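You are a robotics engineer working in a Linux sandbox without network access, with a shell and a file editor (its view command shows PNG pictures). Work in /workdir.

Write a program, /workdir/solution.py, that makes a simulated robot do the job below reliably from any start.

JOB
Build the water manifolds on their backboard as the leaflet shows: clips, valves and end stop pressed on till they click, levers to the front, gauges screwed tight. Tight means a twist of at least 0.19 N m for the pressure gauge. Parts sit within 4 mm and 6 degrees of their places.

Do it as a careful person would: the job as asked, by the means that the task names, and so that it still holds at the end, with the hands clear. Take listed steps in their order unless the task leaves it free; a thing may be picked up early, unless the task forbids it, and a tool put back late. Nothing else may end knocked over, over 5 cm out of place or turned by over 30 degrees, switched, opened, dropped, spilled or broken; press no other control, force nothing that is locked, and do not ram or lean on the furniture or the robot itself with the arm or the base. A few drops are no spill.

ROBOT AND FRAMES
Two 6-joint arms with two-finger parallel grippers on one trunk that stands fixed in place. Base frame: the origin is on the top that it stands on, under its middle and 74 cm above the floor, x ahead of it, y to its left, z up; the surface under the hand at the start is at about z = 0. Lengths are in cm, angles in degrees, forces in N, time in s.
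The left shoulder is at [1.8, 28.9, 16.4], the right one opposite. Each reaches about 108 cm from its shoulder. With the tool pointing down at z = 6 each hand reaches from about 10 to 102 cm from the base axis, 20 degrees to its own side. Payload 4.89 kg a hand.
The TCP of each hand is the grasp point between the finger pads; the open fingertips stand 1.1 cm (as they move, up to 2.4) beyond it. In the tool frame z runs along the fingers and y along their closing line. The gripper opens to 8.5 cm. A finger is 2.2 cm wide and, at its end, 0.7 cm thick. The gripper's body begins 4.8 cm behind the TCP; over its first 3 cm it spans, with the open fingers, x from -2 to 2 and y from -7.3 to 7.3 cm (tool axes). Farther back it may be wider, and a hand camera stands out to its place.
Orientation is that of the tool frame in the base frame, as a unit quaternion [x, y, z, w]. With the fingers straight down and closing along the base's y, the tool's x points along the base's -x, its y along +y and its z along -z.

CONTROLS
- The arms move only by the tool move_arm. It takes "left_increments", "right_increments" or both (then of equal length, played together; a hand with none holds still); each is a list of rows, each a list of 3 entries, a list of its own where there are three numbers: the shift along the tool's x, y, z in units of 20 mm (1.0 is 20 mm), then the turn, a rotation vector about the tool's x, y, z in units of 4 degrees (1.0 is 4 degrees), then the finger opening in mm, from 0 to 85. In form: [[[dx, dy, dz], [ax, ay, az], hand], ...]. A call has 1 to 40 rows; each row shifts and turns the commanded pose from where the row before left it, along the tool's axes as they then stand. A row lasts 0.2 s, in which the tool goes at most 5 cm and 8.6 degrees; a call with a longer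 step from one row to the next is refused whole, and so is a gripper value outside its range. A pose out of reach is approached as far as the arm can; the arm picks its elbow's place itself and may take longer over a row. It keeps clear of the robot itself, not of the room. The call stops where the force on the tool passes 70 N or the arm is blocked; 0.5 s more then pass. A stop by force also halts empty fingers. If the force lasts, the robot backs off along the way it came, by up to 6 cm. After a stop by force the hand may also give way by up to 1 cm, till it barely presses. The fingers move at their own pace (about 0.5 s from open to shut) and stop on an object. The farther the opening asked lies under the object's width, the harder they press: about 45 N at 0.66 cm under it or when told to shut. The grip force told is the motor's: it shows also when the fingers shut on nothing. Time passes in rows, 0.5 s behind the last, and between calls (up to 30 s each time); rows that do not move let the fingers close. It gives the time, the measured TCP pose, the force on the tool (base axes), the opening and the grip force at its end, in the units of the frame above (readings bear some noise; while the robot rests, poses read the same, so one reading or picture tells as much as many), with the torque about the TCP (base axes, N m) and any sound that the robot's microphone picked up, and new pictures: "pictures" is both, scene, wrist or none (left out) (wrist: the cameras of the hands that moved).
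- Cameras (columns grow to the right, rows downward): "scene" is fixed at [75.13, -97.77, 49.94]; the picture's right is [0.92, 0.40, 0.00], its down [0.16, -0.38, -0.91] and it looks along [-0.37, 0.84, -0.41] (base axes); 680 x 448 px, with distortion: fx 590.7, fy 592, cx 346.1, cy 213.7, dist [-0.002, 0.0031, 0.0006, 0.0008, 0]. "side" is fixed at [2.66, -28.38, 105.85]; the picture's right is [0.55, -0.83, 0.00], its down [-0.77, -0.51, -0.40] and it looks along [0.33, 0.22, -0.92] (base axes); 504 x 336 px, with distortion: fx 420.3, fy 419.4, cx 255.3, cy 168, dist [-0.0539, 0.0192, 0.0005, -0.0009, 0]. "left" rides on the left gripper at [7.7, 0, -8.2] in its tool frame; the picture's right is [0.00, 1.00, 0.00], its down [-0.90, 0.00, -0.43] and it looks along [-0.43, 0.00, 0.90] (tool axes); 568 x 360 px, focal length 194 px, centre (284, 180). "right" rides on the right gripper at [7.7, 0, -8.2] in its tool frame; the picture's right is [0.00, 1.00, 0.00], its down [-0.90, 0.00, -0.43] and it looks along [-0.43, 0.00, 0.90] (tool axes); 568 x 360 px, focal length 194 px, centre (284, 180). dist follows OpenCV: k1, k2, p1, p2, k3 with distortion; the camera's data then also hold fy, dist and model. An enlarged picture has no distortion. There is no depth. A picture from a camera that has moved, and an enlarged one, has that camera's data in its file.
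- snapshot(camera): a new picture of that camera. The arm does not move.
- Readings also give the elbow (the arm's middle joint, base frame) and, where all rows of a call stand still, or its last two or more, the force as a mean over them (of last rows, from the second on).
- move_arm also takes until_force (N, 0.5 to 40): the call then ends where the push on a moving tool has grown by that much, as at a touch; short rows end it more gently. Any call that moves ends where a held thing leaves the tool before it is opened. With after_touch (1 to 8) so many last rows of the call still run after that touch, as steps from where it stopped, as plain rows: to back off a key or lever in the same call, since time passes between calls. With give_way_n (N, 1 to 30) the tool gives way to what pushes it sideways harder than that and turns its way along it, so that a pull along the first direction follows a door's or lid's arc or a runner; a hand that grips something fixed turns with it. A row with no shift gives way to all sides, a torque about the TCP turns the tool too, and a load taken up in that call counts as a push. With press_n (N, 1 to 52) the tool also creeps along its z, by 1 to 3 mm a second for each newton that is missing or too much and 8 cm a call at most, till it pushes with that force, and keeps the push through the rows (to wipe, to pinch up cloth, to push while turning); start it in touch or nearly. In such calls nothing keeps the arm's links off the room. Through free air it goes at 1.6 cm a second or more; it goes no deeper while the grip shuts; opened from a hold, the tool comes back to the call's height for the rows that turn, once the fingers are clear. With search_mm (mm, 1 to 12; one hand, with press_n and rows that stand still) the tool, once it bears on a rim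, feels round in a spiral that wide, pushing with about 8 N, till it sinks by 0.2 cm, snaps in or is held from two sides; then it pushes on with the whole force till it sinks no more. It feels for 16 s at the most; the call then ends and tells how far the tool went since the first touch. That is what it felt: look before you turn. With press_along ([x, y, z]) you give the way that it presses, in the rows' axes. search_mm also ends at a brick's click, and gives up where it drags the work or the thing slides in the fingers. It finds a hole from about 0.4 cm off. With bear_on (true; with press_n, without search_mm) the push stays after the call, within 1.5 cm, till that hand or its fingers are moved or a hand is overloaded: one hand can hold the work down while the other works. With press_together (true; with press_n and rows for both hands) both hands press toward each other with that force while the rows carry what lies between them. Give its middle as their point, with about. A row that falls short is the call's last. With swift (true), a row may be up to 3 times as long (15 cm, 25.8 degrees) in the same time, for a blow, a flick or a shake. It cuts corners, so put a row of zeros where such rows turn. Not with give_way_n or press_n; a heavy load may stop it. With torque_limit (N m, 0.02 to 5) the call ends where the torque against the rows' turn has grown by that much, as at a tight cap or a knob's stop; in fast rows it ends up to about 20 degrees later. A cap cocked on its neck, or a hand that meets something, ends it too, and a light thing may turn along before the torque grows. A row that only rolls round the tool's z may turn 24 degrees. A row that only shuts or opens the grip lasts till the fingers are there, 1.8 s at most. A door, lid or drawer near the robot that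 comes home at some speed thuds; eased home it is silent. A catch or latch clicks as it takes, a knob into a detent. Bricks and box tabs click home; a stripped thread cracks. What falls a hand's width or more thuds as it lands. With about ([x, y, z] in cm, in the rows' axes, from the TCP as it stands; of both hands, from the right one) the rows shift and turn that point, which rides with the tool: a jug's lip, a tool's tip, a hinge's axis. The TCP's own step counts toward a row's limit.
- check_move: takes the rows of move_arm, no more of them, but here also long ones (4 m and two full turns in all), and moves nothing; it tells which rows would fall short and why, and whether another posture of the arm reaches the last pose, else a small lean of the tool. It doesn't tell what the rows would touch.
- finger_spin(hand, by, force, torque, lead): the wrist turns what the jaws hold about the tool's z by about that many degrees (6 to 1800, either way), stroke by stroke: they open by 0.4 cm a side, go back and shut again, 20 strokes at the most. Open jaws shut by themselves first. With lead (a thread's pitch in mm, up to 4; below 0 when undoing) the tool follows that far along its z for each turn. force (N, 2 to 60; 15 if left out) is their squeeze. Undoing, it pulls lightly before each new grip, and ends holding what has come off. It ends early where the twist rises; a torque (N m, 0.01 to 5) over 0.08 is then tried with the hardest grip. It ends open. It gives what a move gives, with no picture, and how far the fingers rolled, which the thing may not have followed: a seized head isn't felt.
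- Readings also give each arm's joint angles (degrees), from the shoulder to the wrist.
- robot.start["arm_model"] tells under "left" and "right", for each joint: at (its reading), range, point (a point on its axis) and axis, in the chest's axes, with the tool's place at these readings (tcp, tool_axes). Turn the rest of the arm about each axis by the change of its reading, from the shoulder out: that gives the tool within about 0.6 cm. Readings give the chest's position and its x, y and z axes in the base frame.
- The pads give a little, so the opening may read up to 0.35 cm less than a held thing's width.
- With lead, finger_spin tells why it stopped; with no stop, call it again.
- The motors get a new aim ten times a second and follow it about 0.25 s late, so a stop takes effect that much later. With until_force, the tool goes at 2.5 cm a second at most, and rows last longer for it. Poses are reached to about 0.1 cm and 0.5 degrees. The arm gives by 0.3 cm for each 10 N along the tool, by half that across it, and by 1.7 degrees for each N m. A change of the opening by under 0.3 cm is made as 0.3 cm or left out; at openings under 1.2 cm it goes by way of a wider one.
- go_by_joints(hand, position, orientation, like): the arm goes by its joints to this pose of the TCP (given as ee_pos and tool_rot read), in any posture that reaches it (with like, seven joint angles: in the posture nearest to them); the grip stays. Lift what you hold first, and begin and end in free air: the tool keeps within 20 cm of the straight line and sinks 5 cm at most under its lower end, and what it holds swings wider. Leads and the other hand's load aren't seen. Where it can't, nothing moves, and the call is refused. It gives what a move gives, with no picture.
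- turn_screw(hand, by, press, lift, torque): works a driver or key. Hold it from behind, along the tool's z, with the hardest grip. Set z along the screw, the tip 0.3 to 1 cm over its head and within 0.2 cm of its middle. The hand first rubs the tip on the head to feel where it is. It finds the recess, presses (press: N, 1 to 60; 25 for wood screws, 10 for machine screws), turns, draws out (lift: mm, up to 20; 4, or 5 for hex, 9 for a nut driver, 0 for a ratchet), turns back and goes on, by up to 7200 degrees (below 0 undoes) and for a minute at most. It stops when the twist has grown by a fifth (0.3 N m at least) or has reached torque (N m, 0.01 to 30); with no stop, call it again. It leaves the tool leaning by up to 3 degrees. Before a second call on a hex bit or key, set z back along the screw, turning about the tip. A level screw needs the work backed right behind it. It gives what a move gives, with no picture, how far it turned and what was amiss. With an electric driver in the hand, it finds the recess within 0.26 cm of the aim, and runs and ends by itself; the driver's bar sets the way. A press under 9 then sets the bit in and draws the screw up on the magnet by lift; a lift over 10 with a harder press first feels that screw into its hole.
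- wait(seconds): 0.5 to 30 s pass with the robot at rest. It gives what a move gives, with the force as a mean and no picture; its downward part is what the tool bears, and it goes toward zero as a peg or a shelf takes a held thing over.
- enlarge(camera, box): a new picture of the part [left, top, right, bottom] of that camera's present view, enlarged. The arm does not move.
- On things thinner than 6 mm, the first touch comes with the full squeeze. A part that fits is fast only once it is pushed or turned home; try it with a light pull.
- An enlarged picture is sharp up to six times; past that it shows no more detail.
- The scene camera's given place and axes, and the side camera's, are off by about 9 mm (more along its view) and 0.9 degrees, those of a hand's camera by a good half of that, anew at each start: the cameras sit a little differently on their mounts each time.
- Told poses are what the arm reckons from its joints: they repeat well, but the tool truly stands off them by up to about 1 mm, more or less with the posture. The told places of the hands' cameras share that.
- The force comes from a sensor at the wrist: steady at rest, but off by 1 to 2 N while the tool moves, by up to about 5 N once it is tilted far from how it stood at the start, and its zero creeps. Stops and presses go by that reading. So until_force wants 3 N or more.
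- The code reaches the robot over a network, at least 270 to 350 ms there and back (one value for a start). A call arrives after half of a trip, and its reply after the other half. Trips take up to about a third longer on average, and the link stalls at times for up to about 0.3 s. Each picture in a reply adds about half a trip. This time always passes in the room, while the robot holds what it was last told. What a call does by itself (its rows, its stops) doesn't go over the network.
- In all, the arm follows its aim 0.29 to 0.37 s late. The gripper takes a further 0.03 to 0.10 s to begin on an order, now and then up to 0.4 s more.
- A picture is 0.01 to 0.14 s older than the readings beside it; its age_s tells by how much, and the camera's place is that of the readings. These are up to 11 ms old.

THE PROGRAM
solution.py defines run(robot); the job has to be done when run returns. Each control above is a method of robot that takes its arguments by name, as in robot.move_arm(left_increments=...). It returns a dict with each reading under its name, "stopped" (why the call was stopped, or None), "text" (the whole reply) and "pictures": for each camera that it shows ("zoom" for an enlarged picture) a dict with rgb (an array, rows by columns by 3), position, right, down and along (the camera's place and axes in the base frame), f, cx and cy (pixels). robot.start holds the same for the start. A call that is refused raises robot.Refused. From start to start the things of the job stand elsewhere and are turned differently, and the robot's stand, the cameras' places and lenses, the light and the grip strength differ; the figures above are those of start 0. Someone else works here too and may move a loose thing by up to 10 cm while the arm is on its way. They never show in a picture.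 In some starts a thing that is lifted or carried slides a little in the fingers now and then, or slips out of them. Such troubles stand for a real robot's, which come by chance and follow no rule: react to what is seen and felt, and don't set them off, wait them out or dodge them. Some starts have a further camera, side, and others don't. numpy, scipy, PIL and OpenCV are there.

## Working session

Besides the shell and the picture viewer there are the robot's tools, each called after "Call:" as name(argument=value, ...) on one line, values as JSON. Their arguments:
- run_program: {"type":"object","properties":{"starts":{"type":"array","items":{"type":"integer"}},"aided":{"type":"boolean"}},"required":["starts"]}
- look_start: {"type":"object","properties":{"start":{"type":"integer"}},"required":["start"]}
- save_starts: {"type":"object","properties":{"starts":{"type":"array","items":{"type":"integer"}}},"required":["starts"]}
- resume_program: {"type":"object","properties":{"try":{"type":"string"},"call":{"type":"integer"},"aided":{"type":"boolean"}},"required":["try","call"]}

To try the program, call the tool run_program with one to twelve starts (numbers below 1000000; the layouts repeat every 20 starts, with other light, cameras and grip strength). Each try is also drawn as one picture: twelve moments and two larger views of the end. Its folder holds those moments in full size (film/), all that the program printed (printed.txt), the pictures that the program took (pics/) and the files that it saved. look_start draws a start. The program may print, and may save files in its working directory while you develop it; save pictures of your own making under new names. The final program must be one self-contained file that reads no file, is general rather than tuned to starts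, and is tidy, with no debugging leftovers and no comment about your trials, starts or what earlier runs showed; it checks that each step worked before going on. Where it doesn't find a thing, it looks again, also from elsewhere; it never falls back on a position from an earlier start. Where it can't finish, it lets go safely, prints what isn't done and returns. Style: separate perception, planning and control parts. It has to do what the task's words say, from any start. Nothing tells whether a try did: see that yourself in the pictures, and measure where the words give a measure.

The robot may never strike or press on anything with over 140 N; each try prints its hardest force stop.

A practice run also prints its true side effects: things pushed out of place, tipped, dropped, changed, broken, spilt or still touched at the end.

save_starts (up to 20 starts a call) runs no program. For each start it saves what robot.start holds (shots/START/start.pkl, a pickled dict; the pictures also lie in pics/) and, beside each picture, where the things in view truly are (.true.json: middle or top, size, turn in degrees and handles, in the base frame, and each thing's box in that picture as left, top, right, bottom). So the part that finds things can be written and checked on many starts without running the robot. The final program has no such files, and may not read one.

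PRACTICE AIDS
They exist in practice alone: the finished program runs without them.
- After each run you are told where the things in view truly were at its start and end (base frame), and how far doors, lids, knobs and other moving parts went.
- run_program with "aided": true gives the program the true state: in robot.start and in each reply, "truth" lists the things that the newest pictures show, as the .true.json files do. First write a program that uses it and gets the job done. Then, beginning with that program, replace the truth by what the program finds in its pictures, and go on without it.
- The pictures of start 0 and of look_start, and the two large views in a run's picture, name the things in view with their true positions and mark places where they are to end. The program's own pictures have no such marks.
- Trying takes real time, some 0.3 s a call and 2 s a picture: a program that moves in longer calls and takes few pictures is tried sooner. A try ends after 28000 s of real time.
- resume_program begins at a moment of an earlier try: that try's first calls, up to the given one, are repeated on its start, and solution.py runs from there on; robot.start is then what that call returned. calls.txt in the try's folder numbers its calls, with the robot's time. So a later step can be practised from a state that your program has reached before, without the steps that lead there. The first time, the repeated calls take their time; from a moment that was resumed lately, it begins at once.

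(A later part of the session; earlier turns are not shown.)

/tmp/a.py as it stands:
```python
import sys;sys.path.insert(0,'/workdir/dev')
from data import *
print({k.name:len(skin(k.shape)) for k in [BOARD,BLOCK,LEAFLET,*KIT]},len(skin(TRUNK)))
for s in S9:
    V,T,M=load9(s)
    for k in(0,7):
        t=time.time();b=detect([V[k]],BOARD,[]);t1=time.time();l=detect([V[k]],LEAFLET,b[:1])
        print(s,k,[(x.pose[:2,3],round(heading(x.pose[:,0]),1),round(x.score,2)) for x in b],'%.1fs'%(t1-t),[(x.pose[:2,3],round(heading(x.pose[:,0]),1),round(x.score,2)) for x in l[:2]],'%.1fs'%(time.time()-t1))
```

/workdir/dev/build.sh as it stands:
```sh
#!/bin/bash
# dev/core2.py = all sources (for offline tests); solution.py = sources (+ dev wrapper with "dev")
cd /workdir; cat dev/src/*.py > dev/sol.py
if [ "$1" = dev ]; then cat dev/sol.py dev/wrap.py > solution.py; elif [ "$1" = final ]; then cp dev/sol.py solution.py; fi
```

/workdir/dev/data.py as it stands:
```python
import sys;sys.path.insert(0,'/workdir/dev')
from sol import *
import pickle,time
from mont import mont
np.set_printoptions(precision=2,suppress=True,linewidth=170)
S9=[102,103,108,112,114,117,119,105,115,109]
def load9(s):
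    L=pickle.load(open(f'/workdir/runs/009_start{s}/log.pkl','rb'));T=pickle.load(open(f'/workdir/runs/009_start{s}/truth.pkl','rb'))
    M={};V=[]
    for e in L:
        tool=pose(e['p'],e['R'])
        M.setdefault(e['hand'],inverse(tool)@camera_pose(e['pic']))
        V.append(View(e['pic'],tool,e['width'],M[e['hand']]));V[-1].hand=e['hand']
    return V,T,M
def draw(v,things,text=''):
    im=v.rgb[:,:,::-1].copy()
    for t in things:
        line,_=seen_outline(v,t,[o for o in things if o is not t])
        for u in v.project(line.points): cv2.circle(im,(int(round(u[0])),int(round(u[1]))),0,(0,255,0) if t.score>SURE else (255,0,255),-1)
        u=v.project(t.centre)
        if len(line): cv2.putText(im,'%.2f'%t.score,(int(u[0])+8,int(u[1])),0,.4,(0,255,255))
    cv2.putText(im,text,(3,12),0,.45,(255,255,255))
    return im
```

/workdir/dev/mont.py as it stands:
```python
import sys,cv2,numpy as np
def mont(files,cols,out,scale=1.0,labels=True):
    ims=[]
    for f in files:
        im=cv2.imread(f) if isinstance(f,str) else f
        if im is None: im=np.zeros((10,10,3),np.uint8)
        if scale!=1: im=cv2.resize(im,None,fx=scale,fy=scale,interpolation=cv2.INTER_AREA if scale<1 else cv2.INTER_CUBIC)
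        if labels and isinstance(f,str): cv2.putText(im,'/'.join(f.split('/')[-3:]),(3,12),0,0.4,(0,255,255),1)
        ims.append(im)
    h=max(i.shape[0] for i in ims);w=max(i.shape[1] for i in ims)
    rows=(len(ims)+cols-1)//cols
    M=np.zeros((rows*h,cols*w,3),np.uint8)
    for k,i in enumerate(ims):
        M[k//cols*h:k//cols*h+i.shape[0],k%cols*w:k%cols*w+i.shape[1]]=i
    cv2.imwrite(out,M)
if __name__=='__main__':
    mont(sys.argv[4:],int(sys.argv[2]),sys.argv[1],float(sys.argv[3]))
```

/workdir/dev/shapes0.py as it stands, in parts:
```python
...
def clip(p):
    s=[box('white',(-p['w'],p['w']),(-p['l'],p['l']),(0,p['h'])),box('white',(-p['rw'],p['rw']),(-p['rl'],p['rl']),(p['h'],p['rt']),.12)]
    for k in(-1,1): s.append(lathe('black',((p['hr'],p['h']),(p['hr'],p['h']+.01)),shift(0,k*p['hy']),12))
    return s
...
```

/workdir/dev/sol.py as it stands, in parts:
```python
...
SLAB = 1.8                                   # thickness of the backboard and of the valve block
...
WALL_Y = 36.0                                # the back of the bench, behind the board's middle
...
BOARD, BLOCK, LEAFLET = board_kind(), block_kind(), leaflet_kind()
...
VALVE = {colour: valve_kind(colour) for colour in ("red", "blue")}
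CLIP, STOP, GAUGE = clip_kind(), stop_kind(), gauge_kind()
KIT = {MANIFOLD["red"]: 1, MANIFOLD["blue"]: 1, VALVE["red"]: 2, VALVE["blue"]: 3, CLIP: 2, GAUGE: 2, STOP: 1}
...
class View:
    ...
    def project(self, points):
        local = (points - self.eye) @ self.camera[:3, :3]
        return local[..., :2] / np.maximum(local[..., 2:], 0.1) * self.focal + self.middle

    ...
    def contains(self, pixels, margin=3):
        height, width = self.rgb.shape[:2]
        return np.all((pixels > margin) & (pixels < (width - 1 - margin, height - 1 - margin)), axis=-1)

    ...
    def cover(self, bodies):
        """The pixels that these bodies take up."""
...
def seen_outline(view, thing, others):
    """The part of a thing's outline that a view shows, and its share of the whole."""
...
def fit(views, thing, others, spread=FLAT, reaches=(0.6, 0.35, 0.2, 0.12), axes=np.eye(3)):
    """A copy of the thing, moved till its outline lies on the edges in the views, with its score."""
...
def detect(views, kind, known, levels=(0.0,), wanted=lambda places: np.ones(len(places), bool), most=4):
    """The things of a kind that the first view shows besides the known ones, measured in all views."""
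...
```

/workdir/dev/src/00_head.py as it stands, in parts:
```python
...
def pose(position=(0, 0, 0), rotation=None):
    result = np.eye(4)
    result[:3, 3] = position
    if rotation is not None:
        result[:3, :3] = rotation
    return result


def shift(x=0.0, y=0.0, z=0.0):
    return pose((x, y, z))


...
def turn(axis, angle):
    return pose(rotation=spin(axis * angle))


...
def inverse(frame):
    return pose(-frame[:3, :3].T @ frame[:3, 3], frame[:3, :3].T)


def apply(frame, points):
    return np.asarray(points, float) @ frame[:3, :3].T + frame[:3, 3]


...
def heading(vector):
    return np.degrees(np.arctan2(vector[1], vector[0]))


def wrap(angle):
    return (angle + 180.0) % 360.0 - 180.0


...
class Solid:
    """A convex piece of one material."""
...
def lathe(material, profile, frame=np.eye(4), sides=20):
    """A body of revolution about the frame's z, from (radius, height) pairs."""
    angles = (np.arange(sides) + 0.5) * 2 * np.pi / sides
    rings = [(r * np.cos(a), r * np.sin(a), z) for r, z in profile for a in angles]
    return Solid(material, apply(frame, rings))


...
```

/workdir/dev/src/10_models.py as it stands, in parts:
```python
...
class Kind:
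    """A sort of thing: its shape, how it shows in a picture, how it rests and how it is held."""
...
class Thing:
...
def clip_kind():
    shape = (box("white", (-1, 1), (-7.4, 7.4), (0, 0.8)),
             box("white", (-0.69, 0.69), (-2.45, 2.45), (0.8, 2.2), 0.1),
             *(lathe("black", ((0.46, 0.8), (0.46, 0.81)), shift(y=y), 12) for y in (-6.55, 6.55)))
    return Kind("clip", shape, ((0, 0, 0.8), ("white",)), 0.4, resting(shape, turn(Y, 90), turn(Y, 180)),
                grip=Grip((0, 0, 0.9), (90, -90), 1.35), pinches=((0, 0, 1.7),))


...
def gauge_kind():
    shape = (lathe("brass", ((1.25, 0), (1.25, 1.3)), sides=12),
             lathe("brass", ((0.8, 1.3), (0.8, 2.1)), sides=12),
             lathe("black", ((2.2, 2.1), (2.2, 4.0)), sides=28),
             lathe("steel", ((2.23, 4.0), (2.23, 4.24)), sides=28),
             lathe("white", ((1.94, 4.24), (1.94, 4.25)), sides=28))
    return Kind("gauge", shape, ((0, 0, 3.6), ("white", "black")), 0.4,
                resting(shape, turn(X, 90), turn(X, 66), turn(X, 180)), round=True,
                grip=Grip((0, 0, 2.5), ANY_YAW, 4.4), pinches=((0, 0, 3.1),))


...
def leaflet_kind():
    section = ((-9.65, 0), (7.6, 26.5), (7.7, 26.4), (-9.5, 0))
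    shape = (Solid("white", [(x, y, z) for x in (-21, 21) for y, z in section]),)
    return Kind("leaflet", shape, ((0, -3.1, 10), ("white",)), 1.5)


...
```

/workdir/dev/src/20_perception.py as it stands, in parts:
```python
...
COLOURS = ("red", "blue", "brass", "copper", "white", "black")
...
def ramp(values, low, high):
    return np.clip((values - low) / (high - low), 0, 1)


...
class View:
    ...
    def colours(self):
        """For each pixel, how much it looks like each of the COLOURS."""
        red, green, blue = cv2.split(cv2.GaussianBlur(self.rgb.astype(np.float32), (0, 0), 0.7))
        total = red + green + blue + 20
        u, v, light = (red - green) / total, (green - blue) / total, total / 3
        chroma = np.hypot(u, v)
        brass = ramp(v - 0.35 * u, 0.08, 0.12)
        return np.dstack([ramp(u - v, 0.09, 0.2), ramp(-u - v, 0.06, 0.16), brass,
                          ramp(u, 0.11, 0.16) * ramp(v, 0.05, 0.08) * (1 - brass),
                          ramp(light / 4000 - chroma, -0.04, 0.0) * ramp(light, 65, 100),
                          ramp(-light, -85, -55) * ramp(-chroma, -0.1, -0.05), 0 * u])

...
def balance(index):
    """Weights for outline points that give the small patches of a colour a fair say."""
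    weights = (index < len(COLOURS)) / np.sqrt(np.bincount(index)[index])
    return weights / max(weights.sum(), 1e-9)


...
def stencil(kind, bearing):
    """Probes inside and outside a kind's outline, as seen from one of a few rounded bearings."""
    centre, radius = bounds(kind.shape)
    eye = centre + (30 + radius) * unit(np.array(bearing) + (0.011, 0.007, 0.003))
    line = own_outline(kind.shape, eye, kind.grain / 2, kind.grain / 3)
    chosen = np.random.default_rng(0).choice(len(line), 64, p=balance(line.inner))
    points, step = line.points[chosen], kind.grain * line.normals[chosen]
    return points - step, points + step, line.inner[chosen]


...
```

```bash
cd /workdir; python3 - <<'E'
p='/workdir/dev/src/20_perception.py';s=open(p).read()
s=s.replace('''    chosen = np.random.default_rng(0).choice(len(line), 64, p=balance(line.inner))
''','''    if not np.any(line.inner < len(COLOURS)):
        return np.zeros((64, 3)), np.zeros((64, 3)), np.full(64, len(COLOURS))
    chosen = np.random.default_rng(0).choice(len(line), 64, p=balance(line.inner))
''')
open(p,'w').write(s)
E
dev/build.sh; python3 /tmp/a.py 2>&1 | sed 's/np.float64//g;s/array//g'
```

```text
{'backboard': 4107, 'valve block': 1252, 'leaflet': 1347, 'hot manifold': 4022, 'cold manifold': 4022, 'red valve': 811, 'blue valve': 811, 'clip': 783, 'gauge': 920, 'end stop': 308} 8901
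102 0 [(([38.74, 10.57]), (-135.3), (0.7))] 0.2s [(([55.51,  3.03]), (-134.6), (0.65)), (([61.62, 19.23]), (20.6), (0.53))] 0.5s
102 7 [(([38.46, 11.55]), (-135.0), (0.65))] 0.3s [(([ 21.9 , -47.72]), (42.4), (0.71)), (([ 23.81, -46.06]), (42.6), (0.7))] 0.4s
103 0 [(([38.84,  4.6 ]), (-90.1), (0.78))] 0.1s [(([63.6 , 78.18]), (91.7), (0.61)), (([63.81, 76.65]), (89.3), (0.57))] 0.3s
103 7 [(([39.84,  5.29]), (-89.6), (0.75)), (([35.59, 43.84]), (-87.3), (0.22))] 0.1s [(([60.63, -3.99]), (-97.3), (0.75)), (([ 68.13, -19.96]), (-94.1), (0.43))] 0.4s
108 0 [(([ 38.55, -12.17]), (-44.9), (0.64))] 0.1s [(([20.11, 49.47]), (136.0), (0.79)), (([23.1 , 46.56]), (135.6), (0.74))] 0.4s
108 7 [(([ 37.78, -11.67]), (-45.2), (0.69))] 0.1s [(([61.29, -5.03]), (-41.3), (0.72)), (([ 56.03, -13.47]), (161.3), (0.44))] 0.3s
112 0 [(([39.22,  4.59]), (-90.3), (0.74))] 0.1s [(([62.19,  1.36]), (-89.5), (0.71)), (([65.26, 77.07]), (90.7), (0.52))] 0.3s
112 7 [(([39.03,  4.46]), (-90.2), (0.6)), (([34.11, 47.65]), (89.5), (0.34))] 0.1s [(([51.09, 13.54]), (68.1), (0.65)), (([49.89, 16.09]), (71.5), (0.57))] 0.4s
114 0 [(([ 38.06, -11.17]), (-45.1), (0.71))] 0.2s [(([29.67, 41.86]), (134.2), (0.6)), (([27.61, 43.46]), (135.7), (0.57))] 0.4s
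114 7 [(([ 38.33, -10.56]), (-45.3), (0.64))] 0.1s [(([ 58.96, -88.1 ]), (-43.0), (0.77)), (([33.89, 13.92]), (97.4), (0.42))] 0.4s
117 0 [(([39.67,  5.29]), (-82.6), (0.36))] 0.2s [(([64.79, 75.86]), (91.4), (0.59)), (([ 43.19, -17.88]), (93.3), (0.57))] 0.5s
117 7 [(([38.75,  5.49]), (-89.6), (0.78))] 0.1s [(([59.52, -2.54]), (-98.1), (0.74)), (([71.97, 48.2 ]), (77.0), (0.45))] 0.4s
119 0 [(([ 38.81, -10.33]), (-44.6), (0.57))] 0.1s [(([25.26, 44.68]), (135.9), (0.82)), (([22.45, 47.62]), (135.4), (0.79))] 0.5s
119 7 [(([ 38.45, -10.05]), (-45.5), (0.82))] 0.2s [(([ 67.46, -93.94]), (-38.4), (0.83)), (([ 59.57, -87.74]), (-41.9), (0.66))] 0.4s
105 0 [(([  4.4 , -20.17]), (141.3), (0.0))] 0.1s [(([23.94, 46.66]), (134.5), (0.55)), (([21.17, 50.8 ]), (131.1), (0.47))] 0.5s
105 7 [(([ 38.79, -10.91]), (-44.6), (0.67))] 0.1s [(([ 67.43, -94.57]), (-42.0), (0.86)), (([ 72.15, -98.23]), (-40.0), (0.85))] 0.4s
115 0 [(([39.54,  5.05]), (-89.7), (0.63))] 0.1s [(([65.16, 79.03]), (89.5), (0.58)), (([ 47.  , -18.57]), (103.1), (0.49))] 0.3s
115 7 [(([39.19,  3.72]), (-78.2), (0.25)), (([45.74, 44.91]), (-97.6), (0.24))] 0.1s [(([50.23, -3.55]), (64.7), (0.35)), (([66.61, 44.73]), (98.1), (0.33))] 0.4s
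109 0 [(([39.39,  5.89]), (-90.1), (0.79))] 0.1s [(([65.36, 84.46]), (89.0), (0.53)), (([74.5 , 94.65]), (76.1), (0.49))] 0.3s
109 7 [(([39.98,  5.28]), (-89.9), (0.66))] 0.1s [(([62.68, -1.92]), (-92.3), (0.77)), (([44.98, -1.07]), (87.8), (0.66))] 0.4s
```

```bash
cd /workdir; cat > dev/t_detect.py <<'E'
import sys;sys.path.insert(0,'/workdir/dev')
from data import *
from collections import defaultdict
NAME={'hot manifold':'hot manifold','cold manifold':'cold manifold','red valve':'ball valve','blue valve':'ball valve','clip':'saddle clip','gauge':'pressure gauge','end stop':'end stop'}
good=defaultdict(list);bad=defaultdict(list);tm=defaultdict(float);ims=[];miss=[];n=0
for s in S9:
    V,T,M=load9(s)
    b=max(detect([V[0]],BOARD,[])+detect([V[7]],BOARD,[]),key=lambda t:t.score)
    def behind(p):
        q=apply(inverse(b.pose),p);return (abs(q[:,0])<25)&(q[:,1]>10)&(q[:,1]<32)
    l=detect([V[16]],LEAFLET,[],wanted=behind)[0];lt=[t for t in T if 'leaf' in t['name']][0]
    print(s,'leaflet',(l.pose[:2,3]-lt['centre'][:2]),round(wrap(heading(l.pose[:,0])-lt['yaw']),1),round(l.score,2),'| in board:',apply(inverse(b.pose),[t['centre'] for t in T if t['name'][:4] in('cold','pres','sadd','valv')])[:,:2].round().astype(int).tolist())
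    on=lambda p:apply(inverse(b.pose),p)[:,1]<WALL_Y-4
    for k in [1,2,3,5,8,9,10,12,14,15]:
        v=V[k];known=[fit([v],b,[],reaches=(1.5,.8,.4)),l];n+=1
        for kind in KIT:
            t0=time.time();D=detect([v],kind,known,(0,SLAB) if kind in(STOP,*VALVE.values()) else (0,),on);tm[kind.name]+=time.time()-t0
            for d in D:
                ok=[t for t in T if t['name']==NAME[kind.name] and np.linalg.norm(d.centre-t['centre'])<2.2 and abs(d.lean-t['tilt'])<30]
                (good if ok else bad)[kind.name].append((round(d.score,2),s,k))
            known+=[d for d in D if d.score>.42]
        if k==14: ims.append(draw(v,known[2:],str(s)))
        for t in T:
            c=np.array(t['centre']);u=v.project(c)
            if t['name'] in NAME.values() and v.contains(u,50 if 'mani' not in t['name'] else 130) and not v.cover([v.gripper])[int(u[1]),int(u[0])] and not any(np.linalg.norm(d.centre-c)<2.2 for d in known): miss.append((s,k,t['name'][:6],t['tilt']))
for k in good: print(k,len(good[k]),'good pct',np.percentile([g[0] for g in good[k]],[0,10,50,90]),'bad',[(float(a),b,c) for a,b,c in sorted(bad[k])[::-1][:5]],'%.2fs'%(tm[k]/n))
print('miss',miss);mont(ims[:9],3,'v/a.png')
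E
python3 dev/t_detect.py 2>&1 | sed 's/np.float64//g;s/array//g'
```

```text
102 leaflet [-0.37 -0.62] 0.1 0.44 | in board: [[2, -24], [27, 1], [21, 4], [43, -13], [41, -5], [-32, -9]]
103 leaflet [ 0.29 -0.43] 0.6 0.47 | in board: [[-9, -23], [27, -5], [35, -2], [36, -15], [43, -8], [-34, -3]]
108 leaflet [ 0.05 -1.14] -0.1 0.44 | in board: [[-9, -23], [25, -5], [31, -1], [32, -13], [40, 11], [-33, 1]]
112 leaflet [-0.78 -0.28] -1.7 0.41 | in board: [[1, -24], [23, -2], [33, 2], [33, -14], [35, 15], [-33, -7]]
114 leaflet [-10.89  20.86] 172.7 0.39 | in board: [[-3, -25], [22, -14], [29, 3], [39, -8], [43, 5], [-34, -2]]
117 leaflet [-0.88 -0.11] -0.0 0.48 | in board: [[-3, -22], [25, -11], [34, -1], [40, -15], [43, 8], [-33, 9]]
119 leaflet [-0.28  0.1 ] -0.3 0.49 | in board: [[-4, -24], [24, 1], [32, -2], [33, -17], [39, 10], [-32, 3]]
105 leaflet [21.25 -6.78] 61.7 0.44 | in board: [[-9, -24], [23, -7], [36, -1], [31, -15], [35, 10], [-35, 2]]
115 leaflet [13.26 20.37] -61.2 0.44 | in board: [[-1, -25], [25, -3], [29, -6], [35, -16], [41, 1], [-34, 6]]
109 leaflet [ 0.32 -0.27] -0.1 0.48 | in board: [[8, -20], [24, -1], [36, -5], [32, -18], [38, 12], [-35, 0]]
hot manifold 20 good pct [0.32 0.62 0.81 0.88] bad [(0.75, 117, 1), (0.68, 103, 10), (0.67, 108, 9), (0.65, 105, 9), (0.65, 105, 1)] 0.21s
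cold manifold 9 good pct [0.51 0.55 0.83 0.92] bad [(0.62, 109, 2), (0.61, 109, 10), (0.56, 108, 9), (0.5, 103, 2), (0.49, 117, 2)] 0.14s
blue valve 66 good pct [0.21 0.62 0.77 0.83] bad [(0.79, 109, 5), (0.7, 105, 10), (0.53, 108, 1), (0.51, 108, 10), (0.49, 109, 5)] 0.22s
red valve 92 good pct [0.18 0.53 0.67 0.81] bad [(0.83, 109, 5), (0.77, 109, 5), (0.76, 119, 15), (0.72, 115, 15), (0.71, 102, 5)] 0.28s
end stop 27 good pct [0.72 0.78 0.88 0.94] bad [(1.0, 102, 5), (0.96, 119, 10), (0.92, 117, 5), (0.91, 109, 5), (0.9, 105, 10)] 0.06s
gauge 20 good pct [0.27 0.32 0.48 0.64] bad [(0.53, 119, 12), (0.51, 103, 1), (0.46, 112, 9), (0.45, 114, 8), (0.42, 119, 15)] 0.20s
clip 1 good pct [0.89 0.89 0.89 0.89] bad [(1.0, 117, 12), (1.0, 115, 9), (0.97, 117, 9), (0.97, 105, 12), (0.94, 115, 12)] 0.42s
miss [(102, 5, 'ball v', 0), (102, 10, 'cold m', 0), (103, 2, 'cold m', 0), (103, 9, 'pressu', 0), (108, 2, 'ball v', 0), (108, 10, 'ball v', 90), (112, 3, 'ball v', 0), (112, 9, 'pressu', 0), (112, 10, 'cold m', 0), (114, 10, 'end st', 0), (117, 5, 'ball v', 0), (117, 5, 'end st', 0), (117, 14, 'ball v', 90), (119, 1, 'hot ma', 0), (119, 10, 'end st', 0), (119, 14, 'ball v', 0), (119, 15, 'ball v', 0), (119, 15, 'ball v', 0), (105, 10, 'ball v', 0), (105, 10, 'end st', 0), (115, 9, 'pressu', 0), (115, 12, 'pressu', 0), (115, 15, 'ball v', 0), (115, 15, 'ball v', 0), (109, 5, 'ball v', 0), (109, 5, 'ball v', 0), (109, 5, 'ball v', 0), (109, 9, 'pressu', 0), (109, 12, 'pressu', 0), (109, 14, 'end st', 0), (109, 15, 'ball v', 0)]
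```

View /workdir/v/a.png

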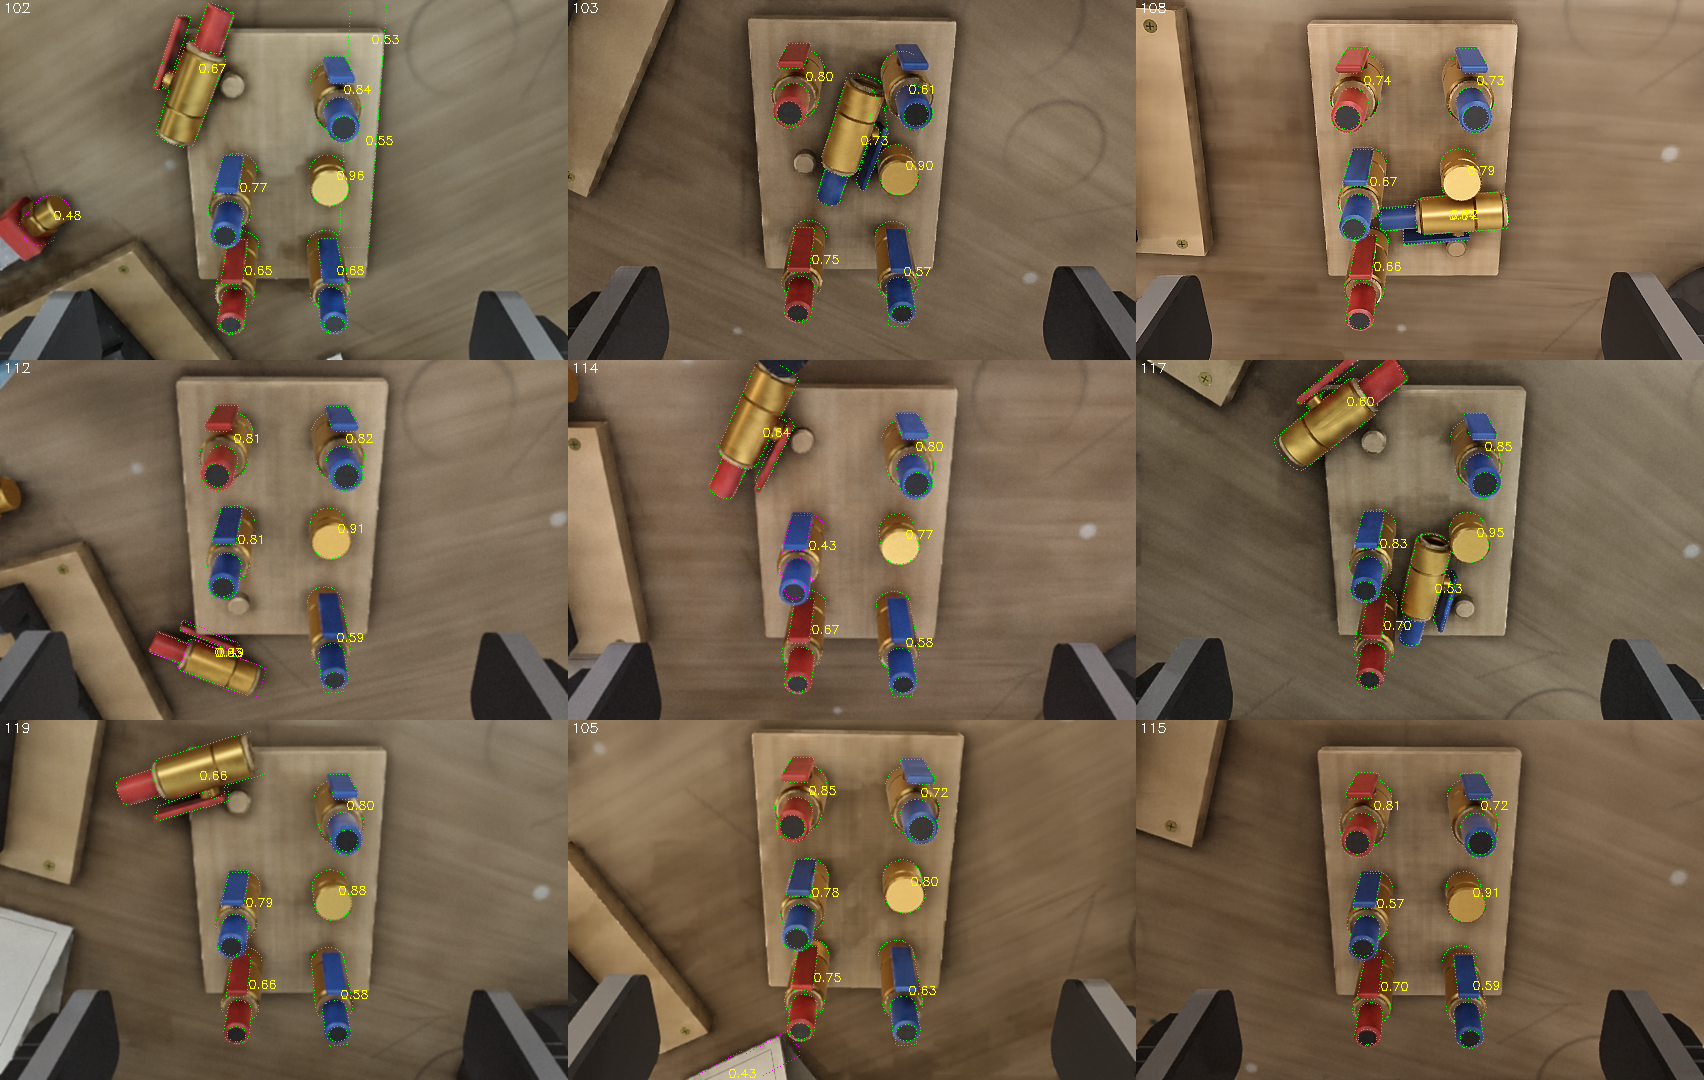

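```bash
cd /workdir; cat > /tmp/a.py <<'E'
import sys;sys.path.insert(0,'/workdir/dev')
from data import *
ims=[]
def cmap(v):
    c=v.colours;pal=np.array([[0,0,255],[255,0,0],[0,220,220],[0,110,255],[255,255,255],[0,0,0],[0,0,0]],float)
    w=c[...,:6].sum(2,keepdims=True);return np.clip((c@pal+np.clip(1-w,0,1)*[60,110,60])/np.maximum(w,1),0,255).astype('u1')
def crop(im,u,h=45,s=3):
    return cv2.resize(cv2.getRectSubPix(im,(2*h,2*h),tuple(map(float,u))),None,fx=s,fy=s,interpolation=cv2.INTER_NEAREST)
row1=[];row2=[]
for s,name,kind,h in[(103,'pressure gauge',GAUGE,32),(115,'pressure gauge',GAUGE,32),(109,'pressure gauge',GAUGE,32),(117,'pressure gauge',GAUGE,32),(117,'saddle clip',CLIP,96),(112,'saddle clip',CLIP,96)]:
    V,T,M=load9(s);t=[t for t in T if t['name']==name][0]
    v=min([V[k] for k in range(8,14)],key=lambda v:np.linalg.norm(v.project(np.array(t['centre']))-(284,180)))
    th=fit([v],Thing(kind,shift(*t['centre'][:2])@turn(Z,t['yaw'])),[],reaches=(1.5,1,.6,.3,.2));u=v.project(th.centre)
    row1.append(crop(v.rgb[:,:,::-1].copy(),u,h,140/h));c=crop(cmap(v),u,h,140/h)
    for p in v.project(seen_outline(v,th,[])[0].points): cv2.circle(c,tuple(((p-u+h)*140/h).astype(int)),1,(255,0,255),-1)
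    cv2.putText(c,'%.2f'%th.score,(3,14),0,.5,(0,255,255));row2.append(c)
mont(row1+row2,6,'v/a.png');A=cv2.imread('v/a.png')
r=[]
for s in(103,114,105):
    V,T,M=load9(s);t=[t for t in T if 'leaf' in t['name']][0];v=V[16]
    th=fit([v],Thing(LEAFLET,shift(*t['centre'][:2])@turn(Z,t['yaw'])),[],reaches=(1.5,1,.6,.3,.2));c=cmap(v)
    for p in v.project(seen_outline(v,th,[])[0].points): cv2.circle(c,tuple(p.astype(int)),1,(255,0,255),-1)
    r.append(cv2.resize(c,(560,355)));print(th.score)
cv2.imwrite('v/a.png',np.vstack([A,np.hstack(r)]))
E
python3 /tmp/a.py
```

```text
0.4605199983256561
0.42581521362359176
0.3215953078676297
```

View /workdir/v/a.png

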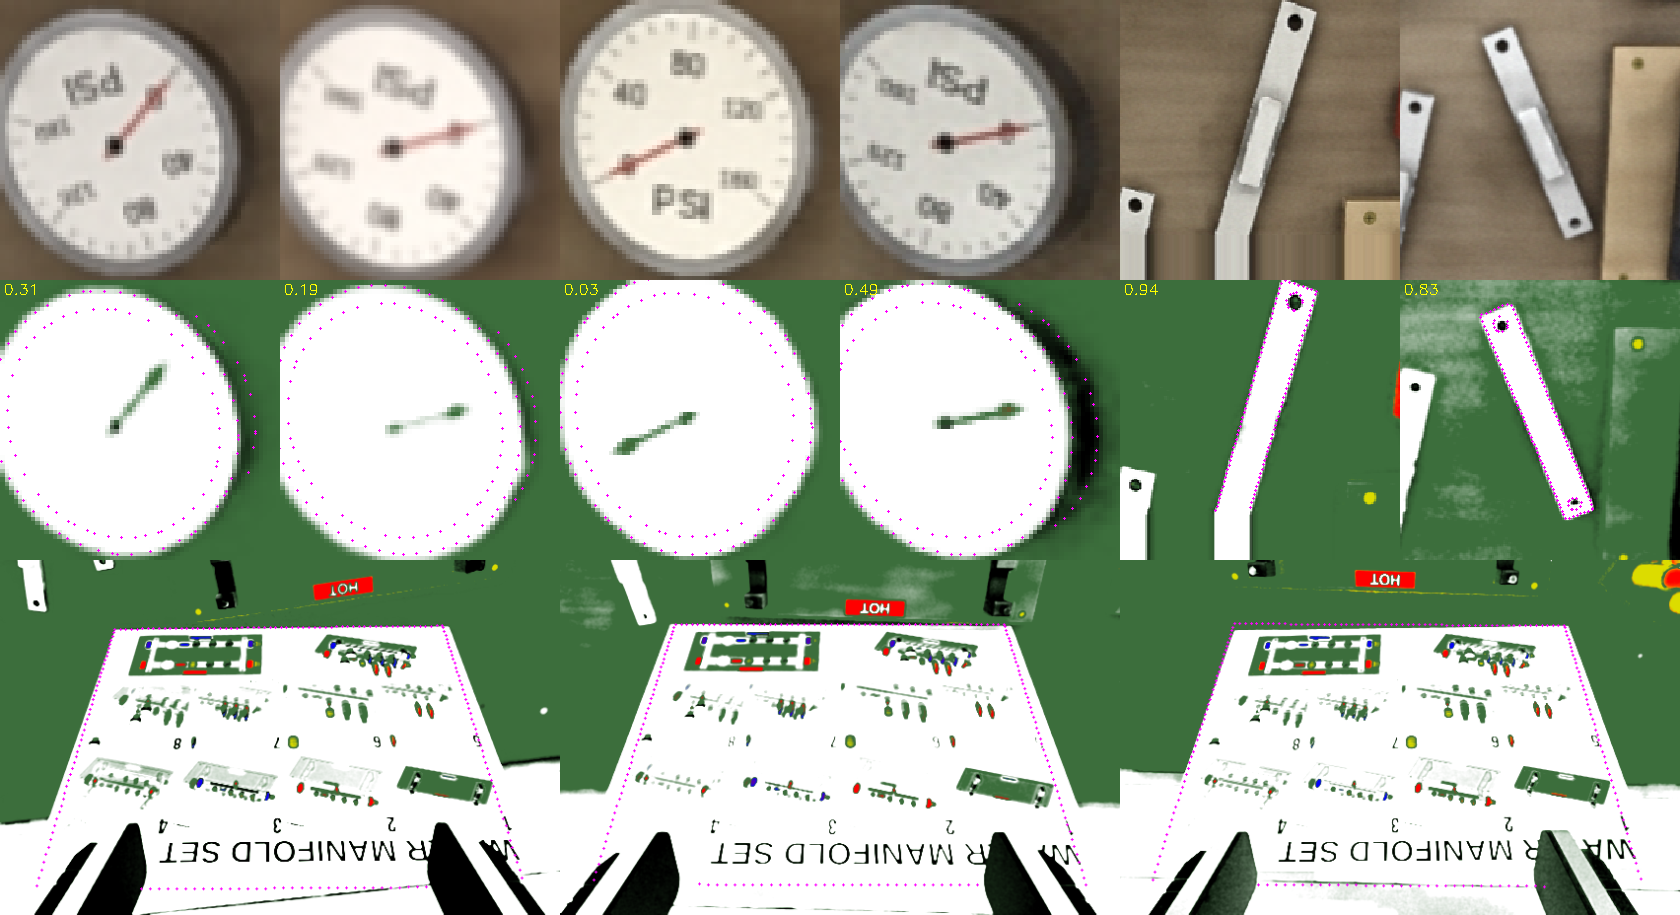

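```bash
cd /workdir; python3 - <<'E'
p='/workdir/dev/src/10_models.py';s=open(p).read()
s=s.replace('''             lathe("steel", ((2.23, 4.0), (2.23, 4.24)), sides=28),
             lathe("white", ((1.94, 4.24), (1.94, 4.25)), sides=28))''','''             lathe("white", ((2.23, 4.0), (2.23, 4.25)), sides=28))''')
s=s.replace('''((0.46, 0.8), (0.46, 0.81)), shift(y=y), 12)''','''((0.46, -0.01), (0.46, 0.81)), shift(y=y), 12)''')
open(p,'w').write(s)
p='/workdir/dev/src/20_perception.py';s=open(p).read()
s=s.replace("ramp(-light, -85, -55) * ramp(-chroma, -0.1, -0.05)","ramp(-light, -90, -55) * ramp(-chroma, -0.13, -0.06)")
open(p,'w').write(s)
E
dev/build.sh; cat > /tmp/a.py <<'E'
import sys;sys.path.insert(0,'/workdir/dev')
from data import *
D=[load9(s) for s in S9]
for ty in(0,1.5,2.3,2.8,3.3,4,5.5):
    K=Kind('l',(Solid("white", [(x, y, z) for x in (-21, 21) for y, z in ((-9.65, 0), (ty, 26.5), (ty+.1, 26.4), (-9.5, 0))]),),((0,0,0),()),1)
    r=[]
    for V,T,M in D:
        t=[t for t in T if 'leaf' in t['name']][0]
        r.append(fit([V[16]],Thing(K,shift(*t['centre'][:2])@turn(Z,t['yaw'])),[],spread=(2,2,1,1,1,15),reaches=(1.5,1,.6,.3,.2)).score)
    print(ty,np.array(r),np.mean(r).round(2))
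E
python3 /tmp/a.py
```

```text
0 [0.41 0.44 0.45 0.43 0.43 0.49 0.44 0.43 0.44 0.43] 0.44
1.5 [0.5  0.49 0.51 0.51 0.52 0.55 0.51 0.52 0.54 0.5 ] 0.52
2.3 [0.57 0.62 0.58 0.6  0.54 0.58 0.65 0.54 0.64 0.56] 0.59
2.8 [0.63 0.56 0.55 0.61 0.54 0.66 0.67 0.56 0.65 0.56] 0.6
3.3 [0.61 0.61 0.64 0.65 0.53 0.62 0.52 0.51 0.57 0.55] 0.58
4 [0.57 0.62 0.69 0.79 0.62 0.7  0.66 0.62 0.59 0.63] 0.65
5.5 [0.77 0.75 0.73 0.68 0.74 0.75 0.72 0.73 0.74 0.74] 0.74
```

```bash
cd /workdir; sed -i 's/for ty in(0,1.5,2.3,2.8,3.3,4,5.5)/for ty in(4.8,5.2,5.5,5.8,6.2,6.8)/' /tmp/a.py; python3 /tmp/a.py
```

```text
4.8 [0.8  0.83 0.83 0.79 0.6  0.84 0.82 0.83 0.64 0.83] 0.78
5.2 [0.8  0.82 0.81 0.74 0.82 0.82 0.78 0.81 0.79 0.81] 0.8
5.5 [0.77 0.75 0.73 0.68 0.74 0.75 0.72 0.73 0.74 0.74] 0.74
5.8 [0.67 0.69 0.72 0.72 0.67 0.69 0.66 0.65 0.69 0.67] 0.68
6.2 [0.58 0.64 0.71 0.77 0.62 0.77 0.66 0.58 0.66 0.67] 0.67
6.8 [0.52 0.55 0.64 0.77 0.55 0.79 0.79 0.76 0.68 0.76] 0.68
```

```bash
cd /workdir; sed -i 's/((-9.65, 0), (7.6, 26.5), (7.7, 26.4), (-9.5, 0))/((-9.65, 0), (5.0, 26.5), (5.1, 26.4), (-9.5, 0))/; s/((0, -3.1, 10), ("white",))/((0, -4.1, 10), ("white",))/' dev/src/10_models.py
python3 - <<'E'
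import pickle
for s in range(20):
    d=pickle.load(open(f'/workdir/shots/{s}/start.pkl','rb'));print(s,[round(x) for x in d['left_ee_pos']],[round(x) for x in d['left_joint angles']],[round(x) for x in d['right_ee_pos']],[round(x) for x in d['right_joint angles']])
E
grep -i "joints" runs/005_start11/calls.txt | cut -c1-250; grep -il "go_by" runs/009*/calls.txt; grep -i "refus" runs/005_start11/printed.txt | cut -c1-300
```

```text
0 [45, 15, 33] [18, -5, 0, 97, 92, 90, 18] [50, -25, 36] [5, -4, 0, 92, 88, 90, 5]
1 [47, 6, 34] [27, 5, 0, 86, 91, 90, 27] [61, -46, 29] [-18, 6, 0, 92, 98, 90, -18]
2 [42, 50, 31] [-34, -20, 0, 112, 92, 90, -34] [47, -2, 30] [31, 10, 0, 86, 96, 90, 31]
3 [60, 53, 30] [-26, 7, 0, 90, 96, 90, -26] [39, -2, 37] [36, 2, 0, 85, 86, 90, 36]
4 [46, 12, 34] [21, -2, 0, 93, 92, 90, 21] [50, -26, 35] [4, -6, 0, 95, 89, 90, 4]
5 [46, 13, 35] [21, -2, 0, 91, 89, 90, 21] [48, -28, 34] [0, -9, 0, 100, 91, 90, 0]
6 [47, 1, 27] [31, 11, 0, 89, 100, 90, 31] [48, -36, 34] [-10, -12, 0, 103, 90, 90, -10]
7 [52, 44, 31] [-20, -6, 0, 101, 94, 90, -20] [56, -5, 28] [24, 16, 0, 81, 97, 90, 24]
8 [47, 8, 37] [25, 3, 0, 84, 87, 90, 25] [48, -41, 32] [-17, -12, 0, 104, 92, 90, -17]
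9 [45, 46, 28] [-26, -16, 0, 114, 98, 90, -26] [47, 1, 27] [33, 13, 0, 86, 99, 90, 33]
10 [48, 47, 29] [-25, -12, 0, 110, 97, 90, -25] [56, 1, 31] [29, 22, 0, 70, 92, 90, 29]
11 [41, 87, 25] [-66, 38, 0, 54, 272, -90, 115] [39, 2, 36] [39, 5, 0, 83, 88, 90, 39]
12 [58, 48, 28] [-22, 2, 0, 97, 99, 90, -22] [55, -9, 31] [21, 12, 0, 82, 94, 90, 21]
13 [36, 14, 27] [24, -12, 0, 112, 100, 90, 24] [56, -29, 35] [0, 2, 0, 88, 90, 90, 0]
14 [45, 14, 34] [19, -4, 0, 95, 91, 90, 19] [54, -28, 32] [1, 0, 0, 95, 94, 90, 1]
15 [55, 44, 36] [-18, -3, 0, 91, 88, 90, -18] [47, -1, 29] [31, 11, 0, 87, 98, 90, 31]
16 [45, 14, 28] [19, -3, 0, 102, 99, 90, 19] [62, -35, 32] [-6, 8, 0, 86, 94, 90, -6]
17 [52, 51, 33] [-28, -6, 0, 97, 92, 90, -28] [47, -4, 30] [29, 8, 0, 88, 96, 90, 29]
18 [47, 6, 37] [27, 5, 0, 81, 86, 90, 27] [58, -48, 37] [-22, 3, 0, 84, 86, 90, -22]
19 [47, 8, 35] [25, 3, 0, 88, 90, 90, 25] [50, -25, 36] [4, -5, 0, 94, 88, 90, 4]
1 5.6 s go_by_joints
```

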